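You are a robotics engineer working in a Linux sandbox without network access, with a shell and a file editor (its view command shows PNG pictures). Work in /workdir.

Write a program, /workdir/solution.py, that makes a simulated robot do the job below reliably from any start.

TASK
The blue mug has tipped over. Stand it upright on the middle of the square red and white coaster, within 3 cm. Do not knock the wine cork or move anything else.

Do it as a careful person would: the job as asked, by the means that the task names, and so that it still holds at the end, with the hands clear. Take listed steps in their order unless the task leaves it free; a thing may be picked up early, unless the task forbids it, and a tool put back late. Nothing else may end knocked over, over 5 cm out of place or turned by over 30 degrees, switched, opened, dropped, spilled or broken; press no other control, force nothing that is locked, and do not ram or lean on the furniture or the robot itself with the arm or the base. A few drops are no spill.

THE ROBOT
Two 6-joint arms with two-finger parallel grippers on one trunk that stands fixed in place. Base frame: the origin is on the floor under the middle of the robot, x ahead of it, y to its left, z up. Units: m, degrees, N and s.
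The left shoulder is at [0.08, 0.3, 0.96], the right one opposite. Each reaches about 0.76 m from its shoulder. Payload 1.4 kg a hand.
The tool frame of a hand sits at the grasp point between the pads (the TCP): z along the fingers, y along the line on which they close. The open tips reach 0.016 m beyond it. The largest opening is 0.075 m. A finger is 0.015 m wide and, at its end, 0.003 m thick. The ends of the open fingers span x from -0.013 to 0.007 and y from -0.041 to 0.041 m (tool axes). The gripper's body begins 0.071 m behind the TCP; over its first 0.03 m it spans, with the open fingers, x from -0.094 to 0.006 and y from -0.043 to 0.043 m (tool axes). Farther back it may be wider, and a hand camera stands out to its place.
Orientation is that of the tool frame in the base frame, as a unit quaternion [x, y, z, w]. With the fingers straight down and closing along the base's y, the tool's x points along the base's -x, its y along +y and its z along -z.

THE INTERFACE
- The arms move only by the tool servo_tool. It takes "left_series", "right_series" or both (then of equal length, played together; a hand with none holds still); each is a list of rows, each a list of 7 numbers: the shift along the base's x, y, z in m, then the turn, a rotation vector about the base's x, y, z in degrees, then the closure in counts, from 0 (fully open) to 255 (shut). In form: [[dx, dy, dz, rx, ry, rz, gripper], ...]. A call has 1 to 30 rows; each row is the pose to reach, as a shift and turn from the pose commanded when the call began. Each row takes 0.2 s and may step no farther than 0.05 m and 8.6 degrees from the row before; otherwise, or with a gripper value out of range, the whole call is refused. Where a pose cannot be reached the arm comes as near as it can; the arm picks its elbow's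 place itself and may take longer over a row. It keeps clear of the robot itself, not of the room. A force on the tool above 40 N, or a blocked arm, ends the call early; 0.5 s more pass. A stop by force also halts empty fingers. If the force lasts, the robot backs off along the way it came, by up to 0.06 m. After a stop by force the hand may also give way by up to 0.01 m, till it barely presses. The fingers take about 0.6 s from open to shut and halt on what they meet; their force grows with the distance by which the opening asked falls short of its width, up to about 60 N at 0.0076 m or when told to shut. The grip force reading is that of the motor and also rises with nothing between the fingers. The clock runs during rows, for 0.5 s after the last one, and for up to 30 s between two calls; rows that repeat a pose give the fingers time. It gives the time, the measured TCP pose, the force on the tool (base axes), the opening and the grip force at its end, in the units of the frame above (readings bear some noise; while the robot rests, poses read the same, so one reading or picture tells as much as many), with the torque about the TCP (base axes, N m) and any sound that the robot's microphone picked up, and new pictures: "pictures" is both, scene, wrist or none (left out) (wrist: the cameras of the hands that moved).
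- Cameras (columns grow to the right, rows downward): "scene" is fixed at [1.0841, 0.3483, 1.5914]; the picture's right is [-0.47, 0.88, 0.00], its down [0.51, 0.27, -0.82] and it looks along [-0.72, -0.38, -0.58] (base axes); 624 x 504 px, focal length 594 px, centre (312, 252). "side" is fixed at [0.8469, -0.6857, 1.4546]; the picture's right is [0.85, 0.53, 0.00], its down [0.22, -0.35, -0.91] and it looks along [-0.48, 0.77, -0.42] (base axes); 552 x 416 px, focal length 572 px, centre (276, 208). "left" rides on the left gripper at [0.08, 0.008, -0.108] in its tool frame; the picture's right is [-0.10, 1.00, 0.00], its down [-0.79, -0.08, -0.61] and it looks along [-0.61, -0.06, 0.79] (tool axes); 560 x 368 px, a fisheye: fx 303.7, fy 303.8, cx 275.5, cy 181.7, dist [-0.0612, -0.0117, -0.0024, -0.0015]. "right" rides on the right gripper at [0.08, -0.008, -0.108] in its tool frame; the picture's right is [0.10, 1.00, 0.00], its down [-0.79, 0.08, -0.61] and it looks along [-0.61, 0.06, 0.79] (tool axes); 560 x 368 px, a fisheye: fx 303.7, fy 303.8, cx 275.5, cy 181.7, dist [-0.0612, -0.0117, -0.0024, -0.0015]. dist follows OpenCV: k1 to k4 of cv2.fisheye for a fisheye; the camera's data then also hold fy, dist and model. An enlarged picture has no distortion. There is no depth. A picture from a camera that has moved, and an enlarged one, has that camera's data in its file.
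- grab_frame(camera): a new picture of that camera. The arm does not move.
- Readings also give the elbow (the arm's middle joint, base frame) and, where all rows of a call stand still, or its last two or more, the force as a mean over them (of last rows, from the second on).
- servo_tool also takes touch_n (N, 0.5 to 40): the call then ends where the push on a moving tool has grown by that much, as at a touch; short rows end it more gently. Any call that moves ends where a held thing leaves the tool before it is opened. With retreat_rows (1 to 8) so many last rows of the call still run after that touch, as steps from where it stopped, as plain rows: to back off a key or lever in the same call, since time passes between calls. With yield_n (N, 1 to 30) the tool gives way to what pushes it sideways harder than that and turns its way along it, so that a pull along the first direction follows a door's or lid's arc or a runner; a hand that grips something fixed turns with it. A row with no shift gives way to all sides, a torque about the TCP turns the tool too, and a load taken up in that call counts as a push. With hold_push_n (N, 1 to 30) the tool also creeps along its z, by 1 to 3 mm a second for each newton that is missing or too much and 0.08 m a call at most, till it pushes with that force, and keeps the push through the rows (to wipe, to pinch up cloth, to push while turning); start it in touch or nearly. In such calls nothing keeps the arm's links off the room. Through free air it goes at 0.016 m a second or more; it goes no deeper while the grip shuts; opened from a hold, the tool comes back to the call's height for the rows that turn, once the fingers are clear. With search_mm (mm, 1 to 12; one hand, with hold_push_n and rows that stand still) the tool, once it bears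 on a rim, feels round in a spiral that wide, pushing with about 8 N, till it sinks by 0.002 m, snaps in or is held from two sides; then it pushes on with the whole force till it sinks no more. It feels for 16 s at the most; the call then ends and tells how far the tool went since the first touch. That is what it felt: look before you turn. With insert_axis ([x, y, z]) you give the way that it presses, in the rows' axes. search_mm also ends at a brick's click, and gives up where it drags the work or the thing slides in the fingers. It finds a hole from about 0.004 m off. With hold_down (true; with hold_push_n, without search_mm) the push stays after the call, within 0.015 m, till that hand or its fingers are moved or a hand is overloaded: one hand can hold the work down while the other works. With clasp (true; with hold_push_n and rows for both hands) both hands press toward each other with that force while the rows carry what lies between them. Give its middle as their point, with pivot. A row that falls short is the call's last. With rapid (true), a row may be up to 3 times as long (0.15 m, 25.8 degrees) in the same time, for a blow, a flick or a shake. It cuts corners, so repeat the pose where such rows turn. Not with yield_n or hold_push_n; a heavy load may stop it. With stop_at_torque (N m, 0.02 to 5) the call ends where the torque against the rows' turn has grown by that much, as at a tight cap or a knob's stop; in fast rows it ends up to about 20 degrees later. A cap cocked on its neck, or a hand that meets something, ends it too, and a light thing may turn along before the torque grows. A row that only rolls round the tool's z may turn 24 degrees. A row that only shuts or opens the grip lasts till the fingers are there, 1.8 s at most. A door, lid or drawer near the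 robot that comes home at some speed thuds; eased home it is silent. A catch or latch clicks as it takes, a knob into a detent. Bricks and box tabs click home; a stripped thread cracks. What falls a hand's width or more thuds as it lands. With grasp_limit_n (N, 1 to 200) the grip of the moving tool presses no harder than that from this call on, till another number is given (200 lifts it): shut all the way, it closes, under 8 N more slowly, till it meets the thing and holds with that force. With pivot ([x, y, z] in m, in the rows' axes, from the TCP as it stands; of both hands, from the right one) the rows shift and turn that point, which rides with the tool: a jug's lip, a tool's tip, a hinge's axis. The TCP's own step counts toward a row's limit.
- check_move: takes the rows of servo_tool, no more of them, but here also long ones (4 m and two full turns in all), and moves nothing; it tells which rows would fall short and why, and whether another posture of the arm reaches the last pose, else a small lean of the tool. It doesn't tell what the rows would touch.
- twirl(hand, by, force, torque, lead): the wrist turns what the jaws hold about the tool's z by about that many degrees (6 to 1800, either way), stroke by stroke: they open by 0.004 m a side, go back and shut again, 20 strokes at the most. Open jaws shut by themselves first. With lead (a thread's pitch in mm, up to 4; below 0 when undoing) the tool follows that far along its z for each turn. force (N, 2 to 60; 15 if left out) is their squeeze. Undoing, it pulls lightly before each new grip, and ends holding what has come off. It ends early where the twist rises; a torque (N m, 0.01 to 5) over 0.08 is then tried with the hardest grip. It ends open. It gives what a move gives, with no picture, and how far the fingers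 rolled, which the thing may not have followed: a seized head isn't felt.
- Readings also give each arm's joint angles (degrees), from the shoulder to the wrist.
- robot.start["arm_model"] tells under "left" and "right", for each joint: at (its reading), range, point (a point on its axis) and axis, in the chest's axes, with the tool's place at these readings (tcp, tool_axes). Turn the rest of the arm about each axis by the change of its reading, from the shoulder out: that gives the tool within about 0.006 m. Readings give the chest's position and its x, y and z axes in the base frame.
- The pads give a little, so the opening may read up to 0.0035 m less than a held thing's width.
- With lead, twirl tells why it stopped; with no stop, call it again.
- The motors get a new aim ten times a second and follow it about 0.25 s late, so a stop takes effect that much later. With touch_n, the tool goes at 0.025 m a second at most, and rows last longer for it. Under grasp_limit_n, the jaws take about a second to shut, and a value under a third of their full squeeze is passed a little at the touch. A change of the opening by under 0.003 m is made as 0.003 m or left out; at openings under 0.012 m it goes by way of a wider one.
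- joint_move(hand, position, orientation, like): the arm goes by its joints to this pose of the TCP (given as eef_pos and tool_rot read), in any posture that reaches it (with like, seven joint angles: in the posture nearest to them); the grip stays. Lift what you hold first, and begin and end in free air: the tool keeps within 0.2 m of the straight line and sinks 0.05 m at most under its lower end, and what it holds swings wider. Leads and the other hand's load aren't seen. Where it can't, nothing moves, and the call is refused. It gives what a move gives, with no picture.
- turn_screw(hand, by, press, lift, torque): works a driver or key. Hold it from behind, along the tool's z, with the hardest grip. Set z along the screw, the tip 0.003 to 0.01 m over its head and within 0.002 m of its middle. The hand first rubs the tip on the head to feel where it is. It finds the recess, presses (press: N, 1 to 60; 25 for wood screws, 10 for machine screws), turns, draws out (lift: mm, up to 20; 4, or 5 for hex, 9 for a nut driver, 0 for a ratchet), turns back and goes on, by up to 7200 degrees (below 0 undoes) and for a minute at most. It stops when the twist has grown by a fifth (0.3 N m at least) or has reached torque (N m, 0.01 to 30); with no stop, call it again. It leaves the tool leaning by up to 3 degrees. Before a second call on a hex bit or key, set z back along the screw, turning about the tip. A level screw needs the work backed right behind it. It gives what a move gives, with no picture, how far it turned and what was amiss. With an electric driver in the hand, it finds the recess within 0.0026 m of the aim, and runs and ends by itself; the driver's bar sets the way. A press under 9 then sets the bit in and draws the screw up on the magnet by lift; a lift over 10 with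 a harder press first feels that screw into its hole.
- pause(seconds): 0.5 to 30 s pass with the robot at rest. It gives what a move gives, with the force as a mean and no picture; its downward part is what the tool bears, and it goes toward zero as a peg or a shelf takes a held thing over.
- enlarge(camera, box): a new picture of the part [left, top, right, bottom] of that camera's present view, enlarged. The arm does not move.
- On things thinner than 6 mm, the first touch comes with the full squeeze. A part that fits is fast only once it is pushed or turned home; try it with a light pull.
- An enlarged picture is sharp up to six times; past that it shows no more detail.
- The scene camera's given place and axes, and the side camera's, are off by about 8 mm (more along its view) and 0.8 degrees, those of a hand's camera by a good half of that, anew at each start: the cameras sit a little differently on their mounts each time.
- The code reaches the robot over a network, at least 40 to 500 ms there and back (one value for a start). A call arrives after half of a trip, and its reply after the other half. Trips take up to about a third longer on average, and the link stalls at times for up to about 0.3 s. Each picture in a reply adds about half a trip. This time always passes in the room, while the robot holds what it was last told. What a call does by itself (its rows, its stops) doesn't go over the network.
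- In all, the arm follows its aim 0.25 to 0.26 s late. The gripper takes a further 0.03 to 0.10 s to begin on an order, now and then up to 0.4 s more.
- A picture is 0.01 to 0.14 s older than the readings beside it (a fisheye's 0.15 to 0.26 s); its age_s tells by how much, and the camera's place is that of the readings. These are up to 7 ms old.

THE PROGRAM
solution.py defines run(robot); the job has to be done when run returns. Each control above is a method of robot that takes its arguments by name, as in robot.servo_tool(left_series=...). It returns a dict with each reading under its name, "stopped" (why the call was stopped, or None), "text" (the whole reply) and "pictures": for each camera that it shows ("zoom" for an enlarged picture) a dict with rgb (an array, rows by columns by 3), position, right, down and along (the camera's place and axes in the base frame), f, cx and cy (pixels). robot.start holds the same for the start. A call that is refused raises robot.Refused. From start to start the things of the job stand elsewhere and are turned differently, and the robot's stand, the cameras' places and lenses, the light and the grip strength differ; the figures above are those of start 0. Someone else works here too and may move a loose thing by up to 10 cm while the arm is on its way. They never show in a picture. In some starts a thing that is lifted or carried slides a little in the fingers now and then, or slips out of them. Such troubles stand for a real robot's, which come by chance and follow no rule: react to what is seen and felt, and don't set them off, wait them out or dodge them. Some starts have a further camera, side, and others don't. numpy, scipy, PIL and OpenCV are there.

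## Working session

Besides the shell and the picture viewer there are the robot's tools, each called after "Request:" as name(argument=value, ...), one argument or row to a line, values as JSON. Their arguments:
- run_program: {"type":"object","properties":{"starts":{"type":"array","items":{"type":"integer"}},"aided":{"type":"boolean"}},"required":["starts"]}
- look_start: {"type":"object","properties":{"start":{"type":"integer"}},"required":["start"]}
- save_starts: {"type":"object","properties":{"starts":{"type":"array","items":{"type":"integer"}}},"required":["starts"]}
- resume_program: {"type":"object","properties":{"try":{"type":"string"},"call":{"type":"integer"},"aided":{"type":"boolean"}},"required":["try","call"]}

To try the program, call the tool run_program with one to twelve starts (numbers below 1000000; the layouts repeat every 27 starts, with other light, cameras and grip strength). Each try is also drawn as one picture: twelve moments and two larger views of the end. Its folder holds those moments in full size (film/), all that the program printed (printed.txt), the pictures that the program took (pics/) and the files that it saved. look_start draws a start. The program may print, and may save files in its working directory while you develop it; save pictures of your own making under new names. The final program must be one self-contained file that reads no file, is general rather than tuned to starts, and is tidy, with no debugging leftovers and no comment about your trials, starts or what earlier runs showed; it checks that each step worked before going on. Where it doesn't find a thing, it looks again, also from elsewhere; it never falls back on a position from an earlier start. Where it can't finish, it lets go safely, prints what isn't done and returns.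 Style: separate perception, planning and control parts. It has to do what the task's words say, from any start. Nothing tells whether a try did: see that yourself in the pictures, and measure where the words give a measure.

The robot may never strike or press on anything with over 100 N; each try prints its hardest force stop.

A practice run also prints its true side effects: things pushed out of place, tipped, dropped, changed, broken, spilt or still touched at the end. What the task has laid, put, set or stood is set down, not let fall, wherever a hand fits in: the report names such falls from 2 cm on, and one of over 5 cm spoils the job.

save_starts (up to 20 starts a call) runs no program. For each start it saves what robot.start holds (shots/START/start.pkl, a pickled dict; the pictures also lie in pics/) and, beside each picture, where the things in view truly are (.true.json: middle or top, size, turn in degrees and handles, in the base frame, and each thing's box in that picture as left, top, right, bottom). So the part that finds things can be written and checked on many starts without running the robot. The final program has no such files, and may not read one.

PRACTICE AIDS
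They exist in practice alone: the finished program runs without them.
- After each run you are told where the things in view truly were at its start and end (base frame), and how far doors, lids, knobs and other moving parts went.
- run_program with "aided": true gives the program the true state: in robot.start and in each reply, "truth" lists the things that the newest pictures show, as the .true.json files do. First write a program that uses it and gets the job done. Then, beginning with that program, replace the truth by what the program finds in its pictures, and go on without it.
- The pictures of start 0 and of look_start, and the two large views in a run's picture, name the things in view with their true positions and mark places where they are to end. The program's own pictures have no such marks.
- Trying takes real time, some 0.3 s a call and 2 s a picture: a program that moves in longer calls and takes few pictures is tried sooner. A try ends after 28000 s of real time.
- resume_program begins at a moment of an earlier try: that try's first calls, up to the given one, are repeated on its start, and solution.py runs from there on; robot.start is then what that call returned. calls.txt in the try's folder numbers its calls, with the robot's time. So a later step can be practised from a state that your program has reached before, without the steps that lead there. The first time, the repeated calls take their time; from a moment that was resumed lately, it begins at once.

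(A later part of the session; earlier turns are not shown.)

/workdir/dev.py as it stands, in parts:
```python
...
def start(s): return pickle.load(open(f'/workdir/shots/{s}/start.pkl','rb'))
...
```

Request:
run_program(
  starts=[299987,517308,560406,357323,959527,367747,326849,353754,683494,534107,43573,644501],
)

```text
start 299987: the program ran to its end; ended at 208 s after 155 calls; force stops 0; side effects: none; picture: runs/038_start299987/film.png
truly, at the start (base frame, m): mug middle [0.618, -0.093, 0.931], turned -8.0 degrees; coaster middle [0.486, 0.069, 0.901], turned 172.0 degrees; wine cork middle [0.453, 0.171, 0.919], turned -167.0 degrees; lemon middle [0.562, -0.31, 0.95], turned -112.0 degrees; wooden board middle [0.57, -0.37, 0.911], turned -90.0 degrees; lime middle [0.577, -0.45, 0.945], turned -62.0 degrees; serving drawer middle [0.626, -0.185, 0.761], slid to 0.0 (shut 0.0, open 0.4); bar drawer middle [0.626, 0.5, 0.762], slid to 0.0 (shut 0.0, open 0.4); wooden spoon middle [0.702, 0.35, 0.908], turned 92.0 degrees
truly, at the end (base frame, m): mug middle [0.499, 0.074, 0.949], turned 23.0 degrees; coaster middle [0.486, 0.069, 0.901], turned 173.0 degrees; wine cork middle [0.453, 0.171, 0.919], turned -167.0 degrees; lemon middle [0.562, -0.31, 0.95], turned -112.0 degrees; wooden board middle [0.57, -0.37, 0.911], turned -90.0 degrees
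truly, parts that move: serving drawer slides from 0 (shut) to 400 (open) mm: 0 at the start, 0 to 0 on the way, 0 at the end; bar drawer slides from 0 (shut) to 400 (open) mm: 0 at the start, 0 to 0 on the way, 0 at the end; corkscrew worm turns from 0 (shut) to 90 (open) degrees: -0 at the start, -0 to -0 on the way, -0 at the end; corkscrew lever turns from 0 (shut) to 130 (open) degrees: 0 at the start, 0 to 0 on the way, 0 at the end
The mug stands on the middle of the coaster.

start 517308: the program ran to its end; ended at 76 s after 97 calls; force stops 0; side effects: none; picture: runs/038_start517308/film.png
truly, at the start (base frame, m): mug middle [0.618, -0.093, 0.931], turned -8.0 degrees; coaster middle [0.458, 0.062, 0.901], turned 93.0 degrees; wine cork middle [0.621, 0.199, 0.919], turned -87.0 degrees; lemon middle [0.562, -0.31, 0.95], turned -112.0 degrees; wooden board middle [0.57, -0.37, 0.911], turned -90.0 degrees; lime middle [0.577, -0.45, 0.945], turned -62.0 degrees; serving drawer middle [0.626, -0.185, 0.761], slid to 0.0 (shut 0.0, open 0.4); bar drawer middle [0.626, 0.5, 0.762], slid to 0.0 (shut 0.0, open 0.4); wooden spoon middle [0.702, 0.35, 0.908], turned 92.0 degrees
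truly, at the end (base frame, m): mug middle [0.473, 0.058, 0.949], turned -1.0 degrees; coaster middle [0.458, 0.062, 0.901], turned 93.0 degrees; wine cork middle [0.621, 0.199, 0.919], turned -87.0 degrees; lemon middle [0.562, -0.31, 0.95], turned -112.0 degrees; wooden board middle [0.57, -0.37, 0.911], turned -90.0 degrees
truly, parts that move: serving drawer slides from 0 (shut) to 400 (open) mm: 0 at the start, 0 to 0 on the way, 0 at the end; bar drawer slides from 0 (shut) to 400 (open) mm: 0 at the start, 0 to 0 on the way, 0 at the end; corkscrew worm turns from 0 (shut) to 90 (open) degrees: -0 at the start, -0 to -0 on the way, -0 at the end; corkscrew lever turns from 0 (shut) to 130 (open) degrees: 0 at the start, 0 to 0 on the way, 0 at the end
The mug stands on the middle of the coaster.

start 560406: the program ran to its end; ended at 101 s after 94 calls; force stops 0; side effects: none; picture: runs/038_start560406/film.png
truly, at the start (base frame, m): mug middle [0.618, -0.143, 0.931], turned -8.0 degrees; coaster middle [0.5, 0.09, 0.901], turned 35.0 degrees; wine cork middle [0.474, 0.259, 0.919], turned -36.0 degrees; lemon middle [0.562, -0.36, 0.95], turned -112.0 degrees; wooden board middle [0.57, -0.42, 0.911], turned -90.0 degrees; lime middle [0.577, -0.5, 0.945], turned -62.0 degrees; serving drawer middle [0.626, -0.236, 0.761], slid to 0.0 (shut 0.0, open 0.4); bar drawer middle [0.626, 0.45, 0.762], slid to 0.0 (shut 0.0, open 0.4); wooden spoon middle [0.702, 0.3, 0.908], turned 92.0 degrees
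truly, at the end (base frame, m): mug middle [0.512, 0.083, 0.949], turned -3.0 degrees; coaster middle [0.5, 0.087, 0.901], turned 34.0 degrees; wine cork middle [0.474, 0.259, 0.919], turned -36.0 degrees; lemon middle [0.562, -0.36, 0.95], turned -112.0 degrees; wooden board middle [0.57, -0.42, 0.911], turned -90.0 degrees
truly, parts that move: serving drawer slides from 0 (shut) to 400 (open) mm: 0 at the start, 0 to 0 on the way, 0 at the end; bar drawer slides from 0 (shut) to 400 (open) mm: 0 at the start, 0 to 0 on the way, 0 at the end; corkscrew worm turns from 0 (shut) to 90 (open) degrees: -0 at the start, -0 to -0 on the way, -0 at the end; corkscrew lever turns from 0 (shut) to 130 (open) degrees: 0 at the start, 0 to 0 on the way, 0 at the end
The mug stands on the middle of the coaster.

start 357323: the program ran to its end; ended at 97 s after 96 calls; force stops 0; side effects: none; picture: runs/038_start357323/film.png
truly, at the start (base frame, m): mug middle [0.568, -0.093, 0.931], turned -8.0 degrees; coaster middle [0.418, 0.226, 0.901], turned -145.0 degrees; wine cork middle [0.509, 0.426, 0.919], turned 96.0 degrees; lemon middle [0.512, -0.31, 0.95], turned -112.0 degrees; wooden board middle [0.52, -0.37, 0.911], turned -90.0 degrees; lime middle [0.527, -0.45, 0.945], turned -62.0 degrees; serving drawer middle [0.576, -0.185, 0.761], slid to 0.0 (shut 0.0, open 0.4); wooden spoon middle [0.652, 0.35, 0.908], turned 92.0 degrees; bar drawer middle [0.576, 0.5, 0.762], slid to 0.0 (shut 0.0, open 0.4)
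truly, at the end (base frame, m): mug middle [0.43, 0.228, 0.949], turned 15.0 degrees; coaster middle [0.418, 0.226, 0.901], turned -145.0 degrees; wine cork middle [0.509, 0.426, 0.919], turned 96.0 degrees; lemon middle [0.512, -0.31, 0.95], turned -112.0 degrees; wooden board middle [0.52, -0.37, 0.911], turned -90.0 degrees
truly, parts that move: serving drawer slides from 0 (shut) to 400 (open) mm: 0 at the start, 0 to 0 on the way, 0 at the end; bar drawer slides from 0 (shut) to 400 (open) mm: 0 at the start, 0 to 0 on the way, 0 at the end
The mug stands on the middle of the coaster.

start 959527: the program ran to its end; ended at 96 s after 86 calls; force stops 0; side effects: none; picture: runs/038_start959527/film.png
truly, at the start (base frame, m): mug middle [0.618, -0.043, 0.931], turned -8.0 degrees; coaster middle [0.506, 0.151, 0.901], turned -84.0 degrees; wine cork middle [0.635, 0.429, 0.919], turned 68.0 degrees; wooden board middle [0.57, -0.32, 0.911], turned -90.0 degrees; lemon middle [0.562, -0.26, 0.95], turned -112.0 degrees; lime middle [0.577, -0.4, 0.945], turned -62.0 degrees; serving drawer middle [0.626, -0.135, 0.761], slid to 0.0 (shut 0.0, open 0.4); wooden spoon middle [0.702, 0.4, 0.908], turned 92.0 degrees; bar drawer middle [0.626, 0.55, 0.762], slid to 0.0 (shut 0.0, open 0.4)
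truly, at the end (base frame, m): mug middle [0.517, 0.151, 0.949], turned 4.0 degrees; coaster middle [0.506, 0.151, 0.901], turned -84.0 degrees; wine cork middle [0.635, 0.429, 0.919], turned 68.0 degrees; lemon middle [0.562, -0.26, 0.95], turned -112.0 degrees; wooden board middle [0.57, -0.32, 0.911], turned -90.0 degrees; lime middle [0.577, -0.4, 0.945], turned -62.0 degrees
truly, parts that move: serving drawer slides from 0 (shut) to 400 (open) mm: 0 at the start, 0 to 0 on the way, 0 at the end; bar drawer slides from 0 (shut) to 400 (open) mm: 0 at the start, 0 to 0 on the way, 0 at the end
The mug stands on the middle of the coaster.

start 367747: the program ran to its end; ended at 123 s after 103 calls; force stops 0; side effects: none; picture: runs/038_start367747/film.png
truly, at the start (base frame, m): mug middle [0.618, -0.093, 0.931], turned -8.0 degrees; coaster middle [0.523, 0.229, 0.901], turned 22.0 degrees; wine cork middle [0.625, 0.228, 0.919], turned -37.0 degrees; lemon middle [0.562, -0.31, 0.95], turned -112.0 degrees; wooden board middle [0.57, -0.37, 0.911], turned -90.0 degrees; lime middle [0.577, -0.45, 0.945], turned -62.0 degrees; serving drawer middle [0.626, -0.185, 0.761], slid to 0.0 (shut 0.0, open 0.4); bar drawer middle [0.626, 0.5, 0.762], slid to 0.0 (shut 0.0, open 0.4); wooden spoon middle [0.702, 0.35, 0.908], turned 92.0 degrees
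truly, at the end (base frame, m): mug middle [0.531, 0.236, 0.949], turned 41.0 degrees; coaster middle [0.523, 0.229, 0.901], turned 22.0 degrees; wine cork middle [0.625, 0.228, 0.919], turned -37.0 degrees; lemon middle [0.562, -0.31, 0.95], turned -112.0 degrees; wooden board middle [0.57, -0.37, 0.911], turned -90.0 degrees
truly, parts that move: serving drawer slides from 0 (shut) to 400 (open) mm: 0 at the start, 0 to 0 on the way, 0 at the end; bar drawer slides from 0 (shut) to 400 (open) mm: 0 at the start, 0 to 0 on the way, 0 at the end; corkscrew worm turns from 0 (shut) to 90 (open) degrees: -0 at the start, -0 to -0 on the way, -0 at the end; corkscrew lever turns from 0 (shut) to 130 (open) degrees: 0 at the start, 0 to 0 on the way, 0 at the end
The mug stands on the middle of the coaster.

start 326849: the program ran to its end; ended at 79 s after 93 calls; force stops 0; side effects: none; picture: runs/038_start326849/film.png
truly, at the start (base frame, m): mug middle [0.568, -0.093, 0.931], turned -8.0 degrees; coaster middle [0.439, 0.07, 0.901], turned 29.0 degrees; wine cork middle [0.531, 0.196, 0.919], turned 118.0 degrees; lemon middle [0.512, -0.31, 0.95], turned -112.0 degrees; wooden board middle [0.52, -0.37, 0.911], turned -90.0 degrees; lime middle [0.527, -0.45, 0.945], turned -62.0 degrees; serving drawer middle [0.576, -0.185, 0.761], slid to 0.0 (shut 0.0, open 0.4); wooden spoon middle [0.652, 0.35, 0.908], turned 92.0 degrees; bar drawer middle [0.576, 0.5, 0.762], slid to 0.0 (shut 0.0, open 0.4)
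truly, at the end (base frame, m): mug middle [0.453, 0.07, 0.949], turned -7.0 degrees; coaster middle [0.439, 0.07, 0.901], turned 29.0 degrees; wine cork middle [0.531, 0.196, 0.919], turned 118.0 degrees; lemon middle [0.512, -0.31, 0.95], turned -112.0 degrees; wooden board middle [0.52, -0.37, 0.911], turned -90.0 degrees; lime middle [0.527, -0.45, 0.945], turned -62.0 degrees
truly, parts that move: serving drawer slides from 0 (shut) to 400 (open) mm: 0 at the start, 0 to 0 on the way, 0 at the end; bar drawer slides from 0 (shut) to 400 (open) mm: 0 at the start, 0 to 0 on the way, 0 at the end; corkscrew worm turns from 0 (shut) to 90 (open) degrees: -0 at the start, -0 to -0 on the way, -0 at the end; corkscrew lever turns from 0 (shut) to 130 (open) degrees: 0 at the start, 0 to 0 on the way, 0 at the end
The mug stands on the middle of the coaster.

start 353754: the program ran to its end; ended at 73 s after 91 calls; force stops 0; side effects: none; picture: runs/038_start353754/film.png
truly, at the start (base frame, m): mug middle [0.618, -0.093, 0.931], turned -8.0 degrees; coaster middle [0.473, 0.121, 0.901], turned 43.0 degrees; wine cork middle [0.588, 0.265, 0.919], turned 58.0 degrees; lemon middle [0.562, -0.31, 0.95], turned -112.0 degrees; wooden board middle [0.57, -0.37, 0.911], turned -90.0 degrees; lime middle [0.577, -0.45, 0.945], turned -62.0 degrees; serving drawer middle [0.626, -0.185, 0.761], slid to 0.0 (shut 0.0, open 0.4); bar drawer middle [0.626, 0.5, 0.762], slid to 0.0 (shut 0.0, open 0.4); wooden spoon middle [0.702, 0.35, 0.908], turned 92.0 degrees
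truly, at the end (base frame, m): mug middle [0.488, 0.119, 0.949], turned 4.0 degrees; coaster middle [0.473, 0.121, 0.901], turned 43.0 degrees; wine cork middle [0.588, 0.265, 0.919], turned 58.0 degrees; lemon middle [0.562, -0.31, 0.95], turned -112.0 degrees; wooden board middle [0.57, -0.37, 0.911], turned -90.0 degrees
truly, parts that move: serving drawer slides from 0 (shut) to 400 (open) mm: 0 at the start, 0 to 0 on the way, 0 at the end; bar drawer slides from 0 (shut) to 400 (open) mm: 0 at the start, 0 to 0 on the way, 0 at the end; corkscrew worm turns from 0 (shut) to 90 (open) degrees: -0 at the start, -0 to -0 on the way, -0 at the end; corkscrew lever turns from 0 (shut) to 130 (open) degrees: 0 at the start, 0 to 0 on the way, 0 at the end
The mug stands on the middle of the coaster.

start 683494: the program ran to its end; ended at 96 s after 103 calls; force stops 0; side effects: none; picture: runs/038_start683494/film.png
truly, at the start (base frame, m): mug middle [0.618, -0.093, 0.931], turned -8.0 degrees; coaster middle [0.474, 0.376, 0.901], turned 35.0 degrees; wine cork middle [0.6, 0.38, 0.919], turned 153.0 degrees; lemon middle [0.562, -0.31, 0.95], turned -112.0 degrees; wooden board middle [0.57, -0.37, 0.911], turned -90.0 degrees; lime middle [0.577, -0.45, 0.945], turned -62.0 degrees; serving drawer middle [0.626, -0.185, 0.761], slid to 0.0 (shut 0.0, open 0.4); bar drawer middle [0.626, 0.5, 0.762], slid to 0.0 (shut 0.0, open 0.4); wooden spoon middle [0.702, 0.35, 0.908], turned 92.0 degrees
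truly, at the end (base frame, m): mug middle [0.486, 0.381, 0.949], turned 40.0 degrees; coaster middle [0.474, 0.376, 0.901], turned 35.0 degrees; wine cork middle [0.6, 0.38, 0.919], turned 153.0 degrees; lemon middle [0.562, -0.31, 0.95], turned -112.0 degrees
truly, parts that move: serving drawer slides from 0 (shut) to 400 (open) mm: 0 at the start, 0 to 0 on the way, 0 at the end; bar drawer slides from 0 (shut) to 400 (open) mm: 0 at the start, 0 to 0 on the way, 0 at the end; corkscrew worm turns from 0 (shut) to 90 (open) degrees: -0 at the start, -0 to -0 on the way, -0 at the end; corkscrew lever turns from 0 (shut) to 130 (open) degrees: 0 at the start, 0 to 0 on the way, 0 at the end
The mug stands on the middle of the coaster.

start 534107: the program ran to its end; ended at 71 s after 87 calls; force stops 0; side effects: none; picture: runs/038_start534107/film.png
truly, at the start (base frame, m): mug middle [0.618, -0.143, 0.931], turned -8.0 degrees; coaster middle [0.564, 0.029, 0.901], turned -32.0 degrees; wine cork middle [0.643, 0.169, 0.919], turned 152.0 degrees; lemon middle [0.562, -0.36, 0.95], turned -112.0 degrees; wooden board middle [0.57, -0.42, 0.911], turned -90.0 degrees; lime middle [0.577, -0.5, 0.945], turned -62.0 degrees; serving drawer middle [0.626, -0.236, 0.761], slid to 0.0 (shut 0.0, open 0.4); bar drawer middle [0.626, 0.45, 0.762], slid to 0.0 (shut 0.0, open 0.4); wooden spoon middle [0.702, 0.3, 0.908], turned 92.0 degrees
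truly, at the end (base frame, m): mug middle [0.575, 0.027, 0.949], turned -4.0 degrees; coaster middle [0.564, 0.029, 0.901], turned -32.0 degrees; wine cork middle [0.643, 0.169, 0.919], turned 152.0 degrees; lemon middle [0.562, -0.36, 0.95], turned -112.0 degrees; wooden board middle [0.57, -0.42, 0.911], turned -90.0 degrees
truly, parts that move: serving drawer slides from 0 (shut) to 400 (open) mm: 0 at the start, 0 to 0 on the way, 0 at the end; bar drawer slides from 0 (shut) to 400 (open) mm: 0 at the start, 0 to 0 on the way, 0 at the end; corkscrew worm turns from 0 (shut) to 90 (open) degrees: -0 at the start, -0 to -0 on the way, -0 at the end; corkscrew lever turns from 0 (shut) to 130 (open) degrees: 0 at the start, 0 to 0 on the way, 0 at the end
The mug stands on the middle of the coaster.

start 43573: the program ran to its end; ended at 73 s after 87 calls; force stops 0; side effects: none; picture: runs/038_start43573/film.png
truly, at the start (base frame, m): mug middle [0.618, -0.043, 0.931], turned -8.0 degrees; coaster middle [0.45, 0.139, 0.901], turned 5.0 degrees; wine cork middle [0.559, 0.268, 0.919], turned -143.0 degrees; lemon middle [0.562, -0.26, 0.95], turned -112.0 degrees; wooden board middle [0.57, -0.32, 0.911], turned -90.0 degrees; lime middle [0.577, -0.4, 0.945], turned -62.0 degrees; serving drawer middle [0.626, -0.135, 0.761], slid to 0.0 (shut 0.0, open 0.4); wooden spoon middle [0.702, 0.4, 0.908], turned 92.0 degrees; bar drawer middle [0.626, 0.55, 0.762], slid to 0.0 (shut 0.0, open 0.4)
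truly, at the end (base frame, m): mug middle [0.463, 0.136, 0.949], turned -9.0 degrees; coaster middle [0.45, 0.139, 0.901], turned 5.0 degrees; wine cork middle [0.559, 0.268, 0.919], turned -143.0 degrees; lemon middle [0.562, -0.26, 0.95], turned -112.0 degrees; wooden board middle [0.57, -0.32, 0.911], turned -90.0 degrees; lime middle [0.577, -0.4, 0.945], turned -62.0 degrees
truly, parts that move: serving drawer slides from 0 (shut) to 400 (open) mm: 0 at the start, 0 to 0 on the way, 0 at the end; bar drawer slides from 0 (shut) to 400 (open) mm: 0 at the start, 0 to 0 on the way, 0 at the end; corkscrew worm turns from 0 (shut) to 90 (open) degrees: -0 at the start, -0 to -0 on the way, -0 at the end; corkscrew lever turns from 0 (shut) to 130 (open) degrees: 0 at the start, 0 to 0 on the way, 0 at the end
The mug stands on the middle of the coaster.

start 644501: the program ran to its end; ended at 81 s after 87 calls; force stops 0; side effects: none; picture: runs/038_start644501/film.png
truly, at the start (base frame, m): mug middle [0.56, -0.087, 0.931], turned -11.0 degrees; coaster middle [0.538, -0.011, 0.901], turned 16.0 degrees; wine cork middle [0.546, 0.297, 0.919], turned 15.0 degrees; lemon middle [0.512, -0.31, 0.95], turned -112.0 degrees; wooden board middle [0.52, -0.37, 0.911], turned -90.0 degrees; lime middle [0.527, -0.45, 0.945], turned -62.0 degrees; serving drawer middle [0.576, -0.185, 0.761], slid to 0.0 (shut 0.0, open 0.4); wooden spoon middle [0.652, 0.35, 0.908], turned 92.0 degrees; bar drawer middle [0.576, 0.5, 0.762], slid to 0.0 (shut 0.0, open 0.4)
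truly, at the end (base frame, m): mug middle [0.549, -0.016, 0.949], turned -16.0 degrees; coaster middle [0.538, -0.011, 0.901], turned 16.0 degrees; wine cork middle [0.546, 0.297, 0.919], turned 15.0 degrees; lemon middle [0.512, -0.31, 0.95], turned -112.0 degrees; wooden board middle [0.52, -0.37, 0.911], turned -90.0 degrees; lime middle [0.527, -0.45, 0.945], turned -62.0 degrees; red wine bottle middle [0.704, 0.07, 1.049], turned -102.0 degrees
truly, parts that move: serving drawer slides from 0 (shut) to 400 (open) mm: 0 at the start, 0 to 0 on the way, 0 at the end; bar drawer slides from 0 (shut) to 400 (open) mm: 0 at the start, 0 to 0 on the way, 0 at the end; corkscrew worm turns from 0 (shut) to 90 (open) degrees: -0 at the start, -0 to -0 on the way, -0 at the end; corkscrew lever turns from 0 (shut) to 130 (open) degrees: 0 at the start, 0 to 0 on the way, 0 at the end
The mug stands on the middle of the coaster.
```

View /workdir/runs/038_start299987/film.png

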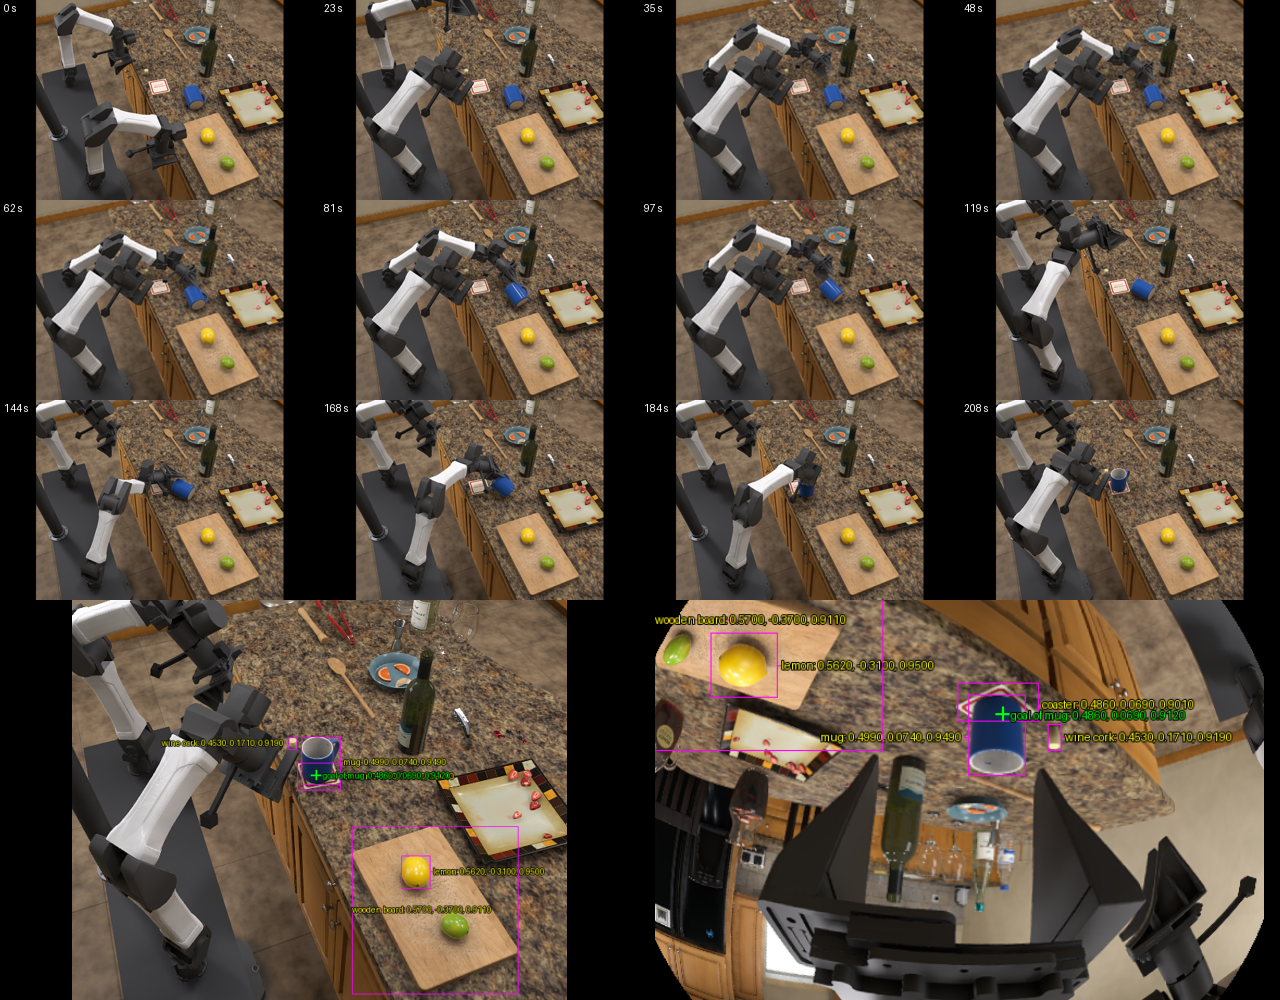

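View /workdir/runs/038_start367747/film.png

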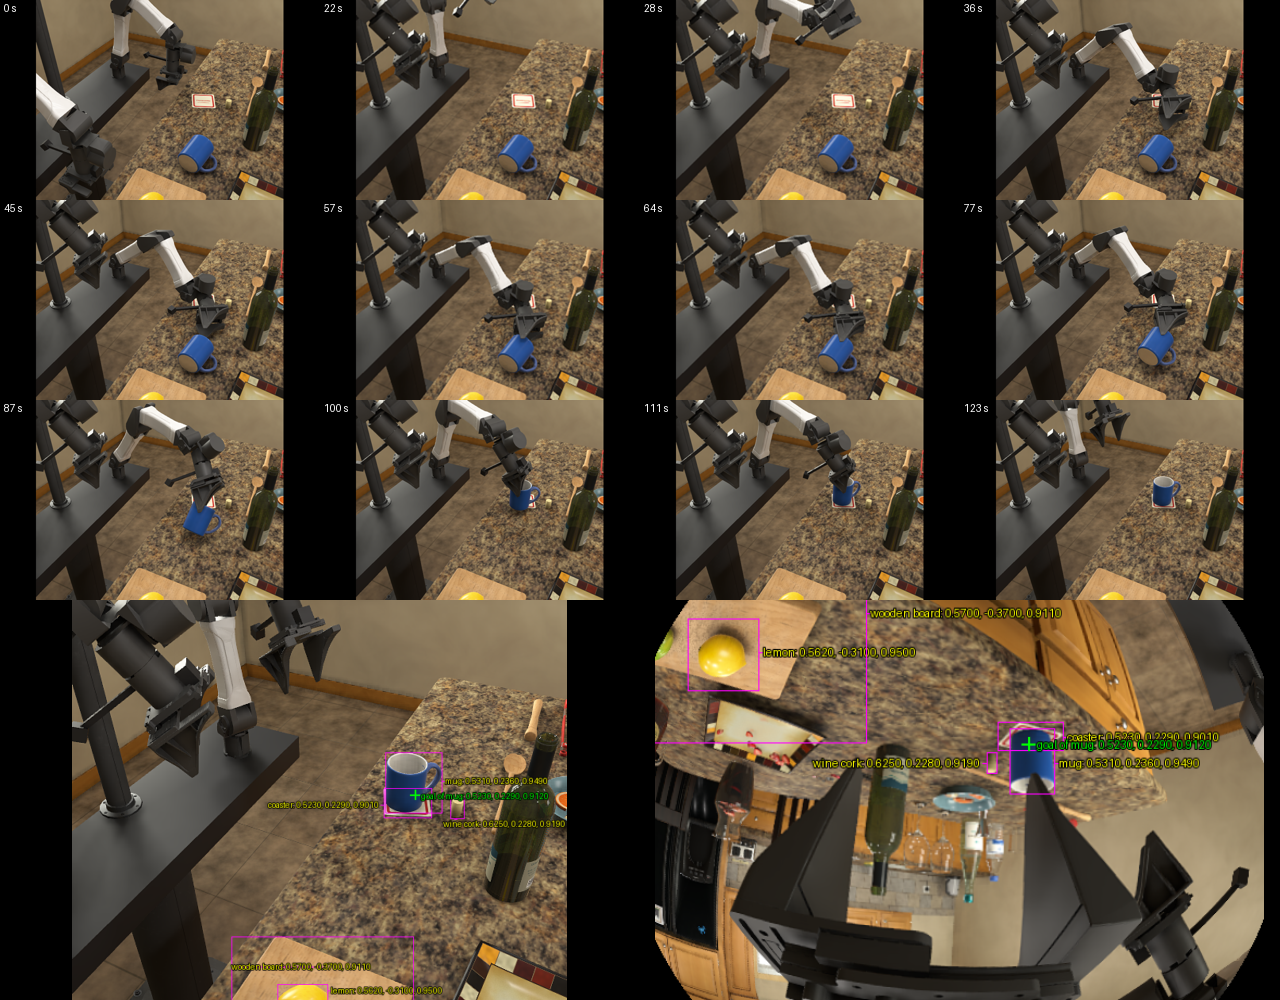

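```bash
cd /workdir && cp solution.py solution_v4.py && rm -rf parts_v4 && cp -r parts parts_v4; cat sheet.py montage.py | head -50; awk '{printf "%s:%s:%s ", $1,$2,substr($4,1,1)}' runs/038_start299987/calls.txt; echo; ls runs/038_start299987/pics | grep png | tr '\n' ' '
```

```text
import sys,glob,os
from PIL import Image,ImageDraw
run,a,b,cams,out=sys.argv[1],int(sys.argv[2]),int(sys.argv[3]),sys.argv[4].split(','),sys.argv[5]
rows=[]
for c in cams:
    fs=[f for f in sorted(glob.glob(f'runs/{run}/pics/*_{c}.png')) if a<=int(os.path.basename(f).split('_')[0])<=b]
    rows.append(fs)
W=max(len(r) for r in rows);w=min(480,1920//W);h=int(w*0.8)
S=Image.new('RGB',(W*w,len(rows)*h))
for j,r in enumerate(rows):
    for i,f in enumerate(r):
        im=Image.open(f).convert('RGB');im.thumbnail((w,h));S.paste(im,(i*w,j*h));ImageDraw.Draw(S).text((i*w+3,j*h+3),os.path.basename(f),fill='yellow')
S.save(out)
import sys,pickle,numpy as np,cv2
from PIL import Image
def mont(ims,cols,out,scale=1.0,labels=None):
    h=max(i.shape[0] for i in ims);w=max(i.shape[1] for i in ims)
    rows=(len(ims)+cols-1)//cols
    M=np.zeros((rows*h,cols*w,3),np.uint8)
    for k,i in enumerate(ims):
        i=np.ascontiguousarray(i).copy()
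        if labels: cv2.putText(i,str(labels[k]),(5,22),cv2.FONT_HERSHEY_SIMPLEX,0.7,(255,255,0),2)
        M[k//cols*h:k//cols*h+i.shape[0],k%cols*w:k%cols*w+i.shape[1]]=i
    if scale!=1: M=cv2.resize(M,None,fx=scale,fy=scale,interpolation=cv2.INTER_AREA)
    Image.fromarray(M).save(out)
if __name__=='__main__':
    cam=sys.argv[1];st=[int(a) for a in sys.argv[3:]]
    ims=[]
    for s in st:
        p=pickle.load(open(f'shots/{s}/start.pkl','rb'))['pictures']
        ims.append(p[cam]['rgb'] if cam in p else np.zeros((100,100,3),np.uint8))
    mont(ims,3,sys.argv[2],1.0,st)
1:2.1:s 2:3.9:s 3:7.1:s 4:10.3:s 5:10.7:g 6:11.4:g 7:12.1:g 8:12.8:g 9:22.5:s 10:22.9:g 11:23.5:g 12:24.3:g 13:28.3:s 14:28.8:g 15:29.5:g 16:30.2:g 17:35.1:s 18:35.5:g 19:36.3:g 20:36.9:g 21:38.3:g 22:40.6:s 23:41.9:s 24:42.4:g 25:43.0:g 26:43.7:g 27:45.2:g 28:46.6:s 29:48.0:s 30:48.5:g 31:49.1:g 32:49.8:g 33:51.2:g 34:53.7:s 35:55.1:s 36:55.5:g 37:56.2:g 38:56.9:g 39:58.3:g 40:62.5:s 41:63.9:s 42:65.2:s 43:67.3:s 44:67.7:g 45:68.4:g 46:69.1:g 47:69.8:g 48:71.8:s 49:72.2:g 50:72.9:g 51:73.6:g 52:74.3:g 53:76.5:s 54:77.0:g 55:77.7:g 56:78.5:g 57:79.1:g 58:80.8:s 59:81.3:g 60:82.0:g 61:82.7:g 62:83.4:g 63:85.7:s 64:86.2:g 65:86.8:g 66:87.5:g 67:88.4:g 68:90.1:s 69:90.5:g 70:91.3:g 71:92.0:g 72:92.7:g 73:94.7:s 74:97.0:s 75:99.0:s 76:102.7:s 77:105.8:s 78:106.3:g 79:107.0:g 80:107.7:g 81:108.3:g 82:118.3:s 83:118.8:g 84:119.5:g 85:120.2:g 86:124.4:s 87:124.8:g 88:125.5:g 89:126.2:g 90:131.0:s 91:131.4:g 92:132.1:g 93:132.7:g 94:134.1:g 95:136.2:s 96:136.7:g 97:137.4:g 98:138.1:g 99:139.5:g 100:142.1:s 101:143.2:s 102:143.7:g 103:144.5:g 104:145.1:g 105:146.6:g 106:153.1:s 107:154.5:s 108:155.9:s 109:157.9:s 110:158.4:g 111:159.2:g 112:159.8:g 113:160.5:g 114:162.3:s 115:162.7:g 116:163.4:g 117:164.1:g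 118:164.8:g 119:167.8:s 120:168.2:g 121:168.8:g 122:169.5:g 123:170.2:g 124:172.9:s 125:173.5:g 126:174.1:g 127:174.8:g 128:175.4:g 129:178.1:s 130:178.6:g 131:179.5:g 132:180.1:g 133:180.8:g 134:183.7:s 135:184.2:g 136:184.9:g 137:185.6:g 138:186.3:g 139:189.1:s 140:189.6:g 141:190.3:g 142:191.0:g 143:191.6:g 144:194.5:s 145:195.0:g 146:195.6:g 147:196.3:g 148:196.9:g 149:198.9:s 150:201.1:s 151:205.1:s 152:205.5:g 153:206.1:g 154:206.8:g 155:207.4:g 
000_left.png 000_right.png 000_scene.png 000_side.png 006_scene.png 007_side.png 008_left.png 009_right.png 012_scene.png 013_side.png 014_right.png 017_scene.png 018_side.png 019_right.png 022_scene.png 023_side.png 024_right.png 025_left.png 029_scene.png 030_side.png 031_right.png 032_left.png 036_scene.png 037_side.png 038_right.png 039_left.png 043_scene.png 044_side.png 045_right.png 046_left.png 052_scene.png 053_side.png 054_right.png 055_left.png 057_scene.png 058_side.png 059_right.png 060_left.png 062_scene.png 063_side.png 064_right.png 065_left.png 067_scene.png 068_side.png 069_right.png 070_left.png 072_scene.png 073_side.png 074_right.png 075_left.png 077_scene.png 078_side.png 079_right.png 080_left.png 088_scene.png 089_side.png 090_left.png 091_right.png 094_scene.png 095_side.png 096_left.png 098_scene.png 099_side.png 100_left.png 102_scene.png 103_side.png 104_left.png 105_right.png 107_scene.png 108_side.png 109_left.png 110_right.png 113_scene.png 114_side.png 115_left.png 116_right.png 122_scene.png 123_side.png 124_left.png 125_right.png 127_scene.png 128_side.png 129_left.png 130_right.png 132_scene.png 133_side.png 134_left.png 135_right.png 137_scene.png 138_side.png 139_left.png 140_right.png 142_scene.png 143_side.png 144_left.png 145_right.png 147_scene.png 148_side.png 149_left.png 150_right.png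 152_scene.png 153_side.png 154_left.png 155_right.png 157_scene.png 158_side.png 159_left.png 160_right.png 164_scene.png 165_side.png 166_left.png 167_right.png 
```

```bash
cd /workdir && python3 sheet.py 038_start299987 43 90 side,right,left v/s1.png
```

```text
(no output)
```

View /workdir/v/s1.png

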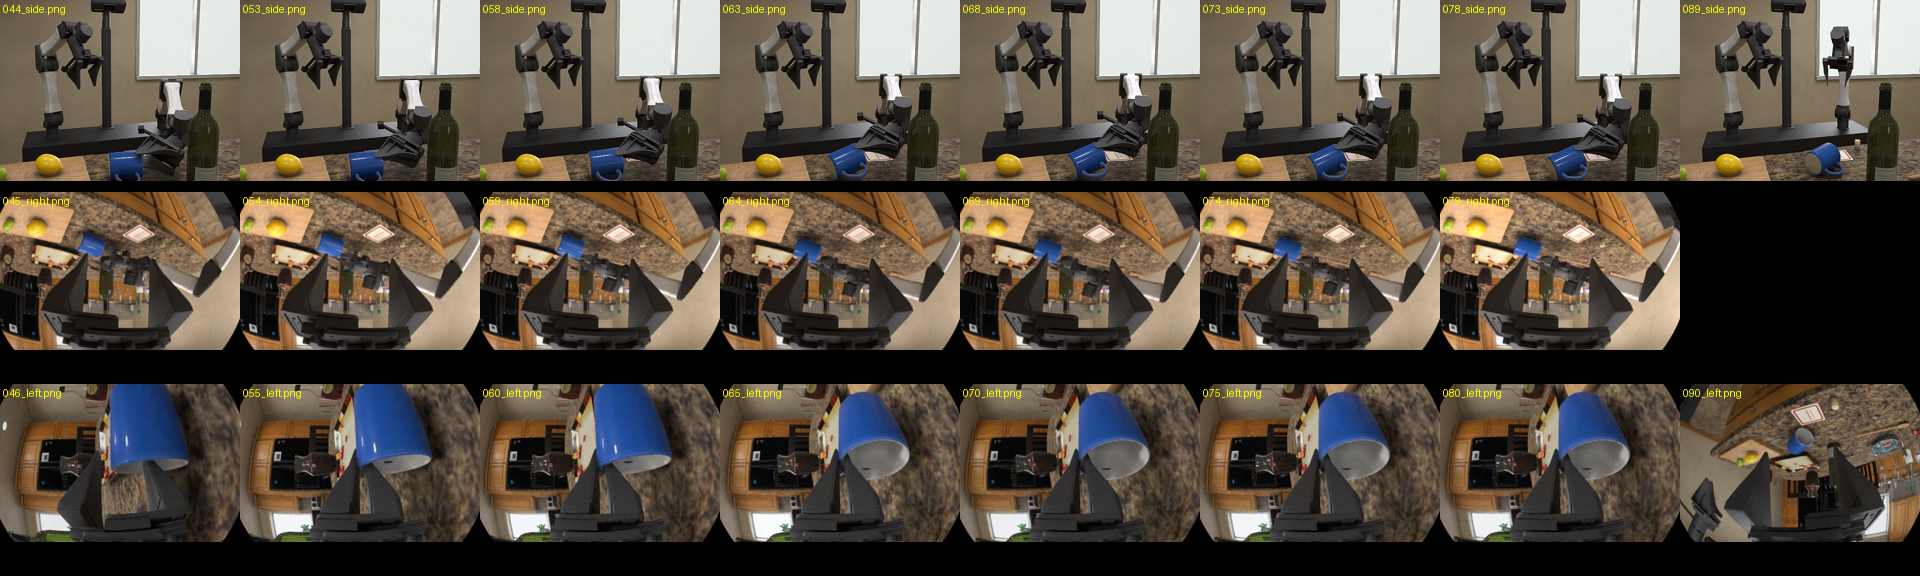

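```bash
cd /workdir && python3 - <<'EOF'
import glob,re,numpy as np
used={int(re.search(r'start(\d+)',f).group(1)) for f in glob.glob('runs/*_start*')}|{int(f.split('/')[-1]) for f in glob.glob('shots/*') if f.split('/')[-1].isdigit()}
done=[299987, 517308, 560406, 357323, 959527, 367747, 326849, 353754, 683494, 534107, 43573, 644501]
have={d%27 for d in done};print(sorted(have))
rng=np.random.default_rng(77)
order=[l for l in range(27) if l not in have]+list(rng.permutation(27))+list(rng.permutation(27))
out=[]
for l in order:
    while True:
        s=int(rng.integers(200,37000))*27+int(l)
        if s not in used and s not in out:break
    out.append(s)
for i in range(0,len(out),12):print(out[i:i+12])
EOF
```

```text
[0, 1, 5, 7, 11, 14, 15, 16, 17, 20, 21, 22]
[272027, 437268, 800797, 417264, 444509, 830124, 671905, 720561, 973444, 810207, 211537, 642434]
[632499, 111670, 87992, 743327, 467483, 980388, 165696, 662096, 766978, 22463, 111793, 315069]
[447013, 272923, 75992, 369900, 474264, 252257, 886413, 988210, 770071, 165009, 476477, 784345]
[920634, 235002, 492256, 10739, 262181, 196180, 146458, 503515, 817883, 604084, 154617, 786087]
[649736, 889851, 862348, 971269, 263011, 513465, 752519, 626158, 121827, 689658, 42083, 924606]
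[677113, 373043, 434345, 996035, 950495, 535673, 935307, 52045, 757614]
```

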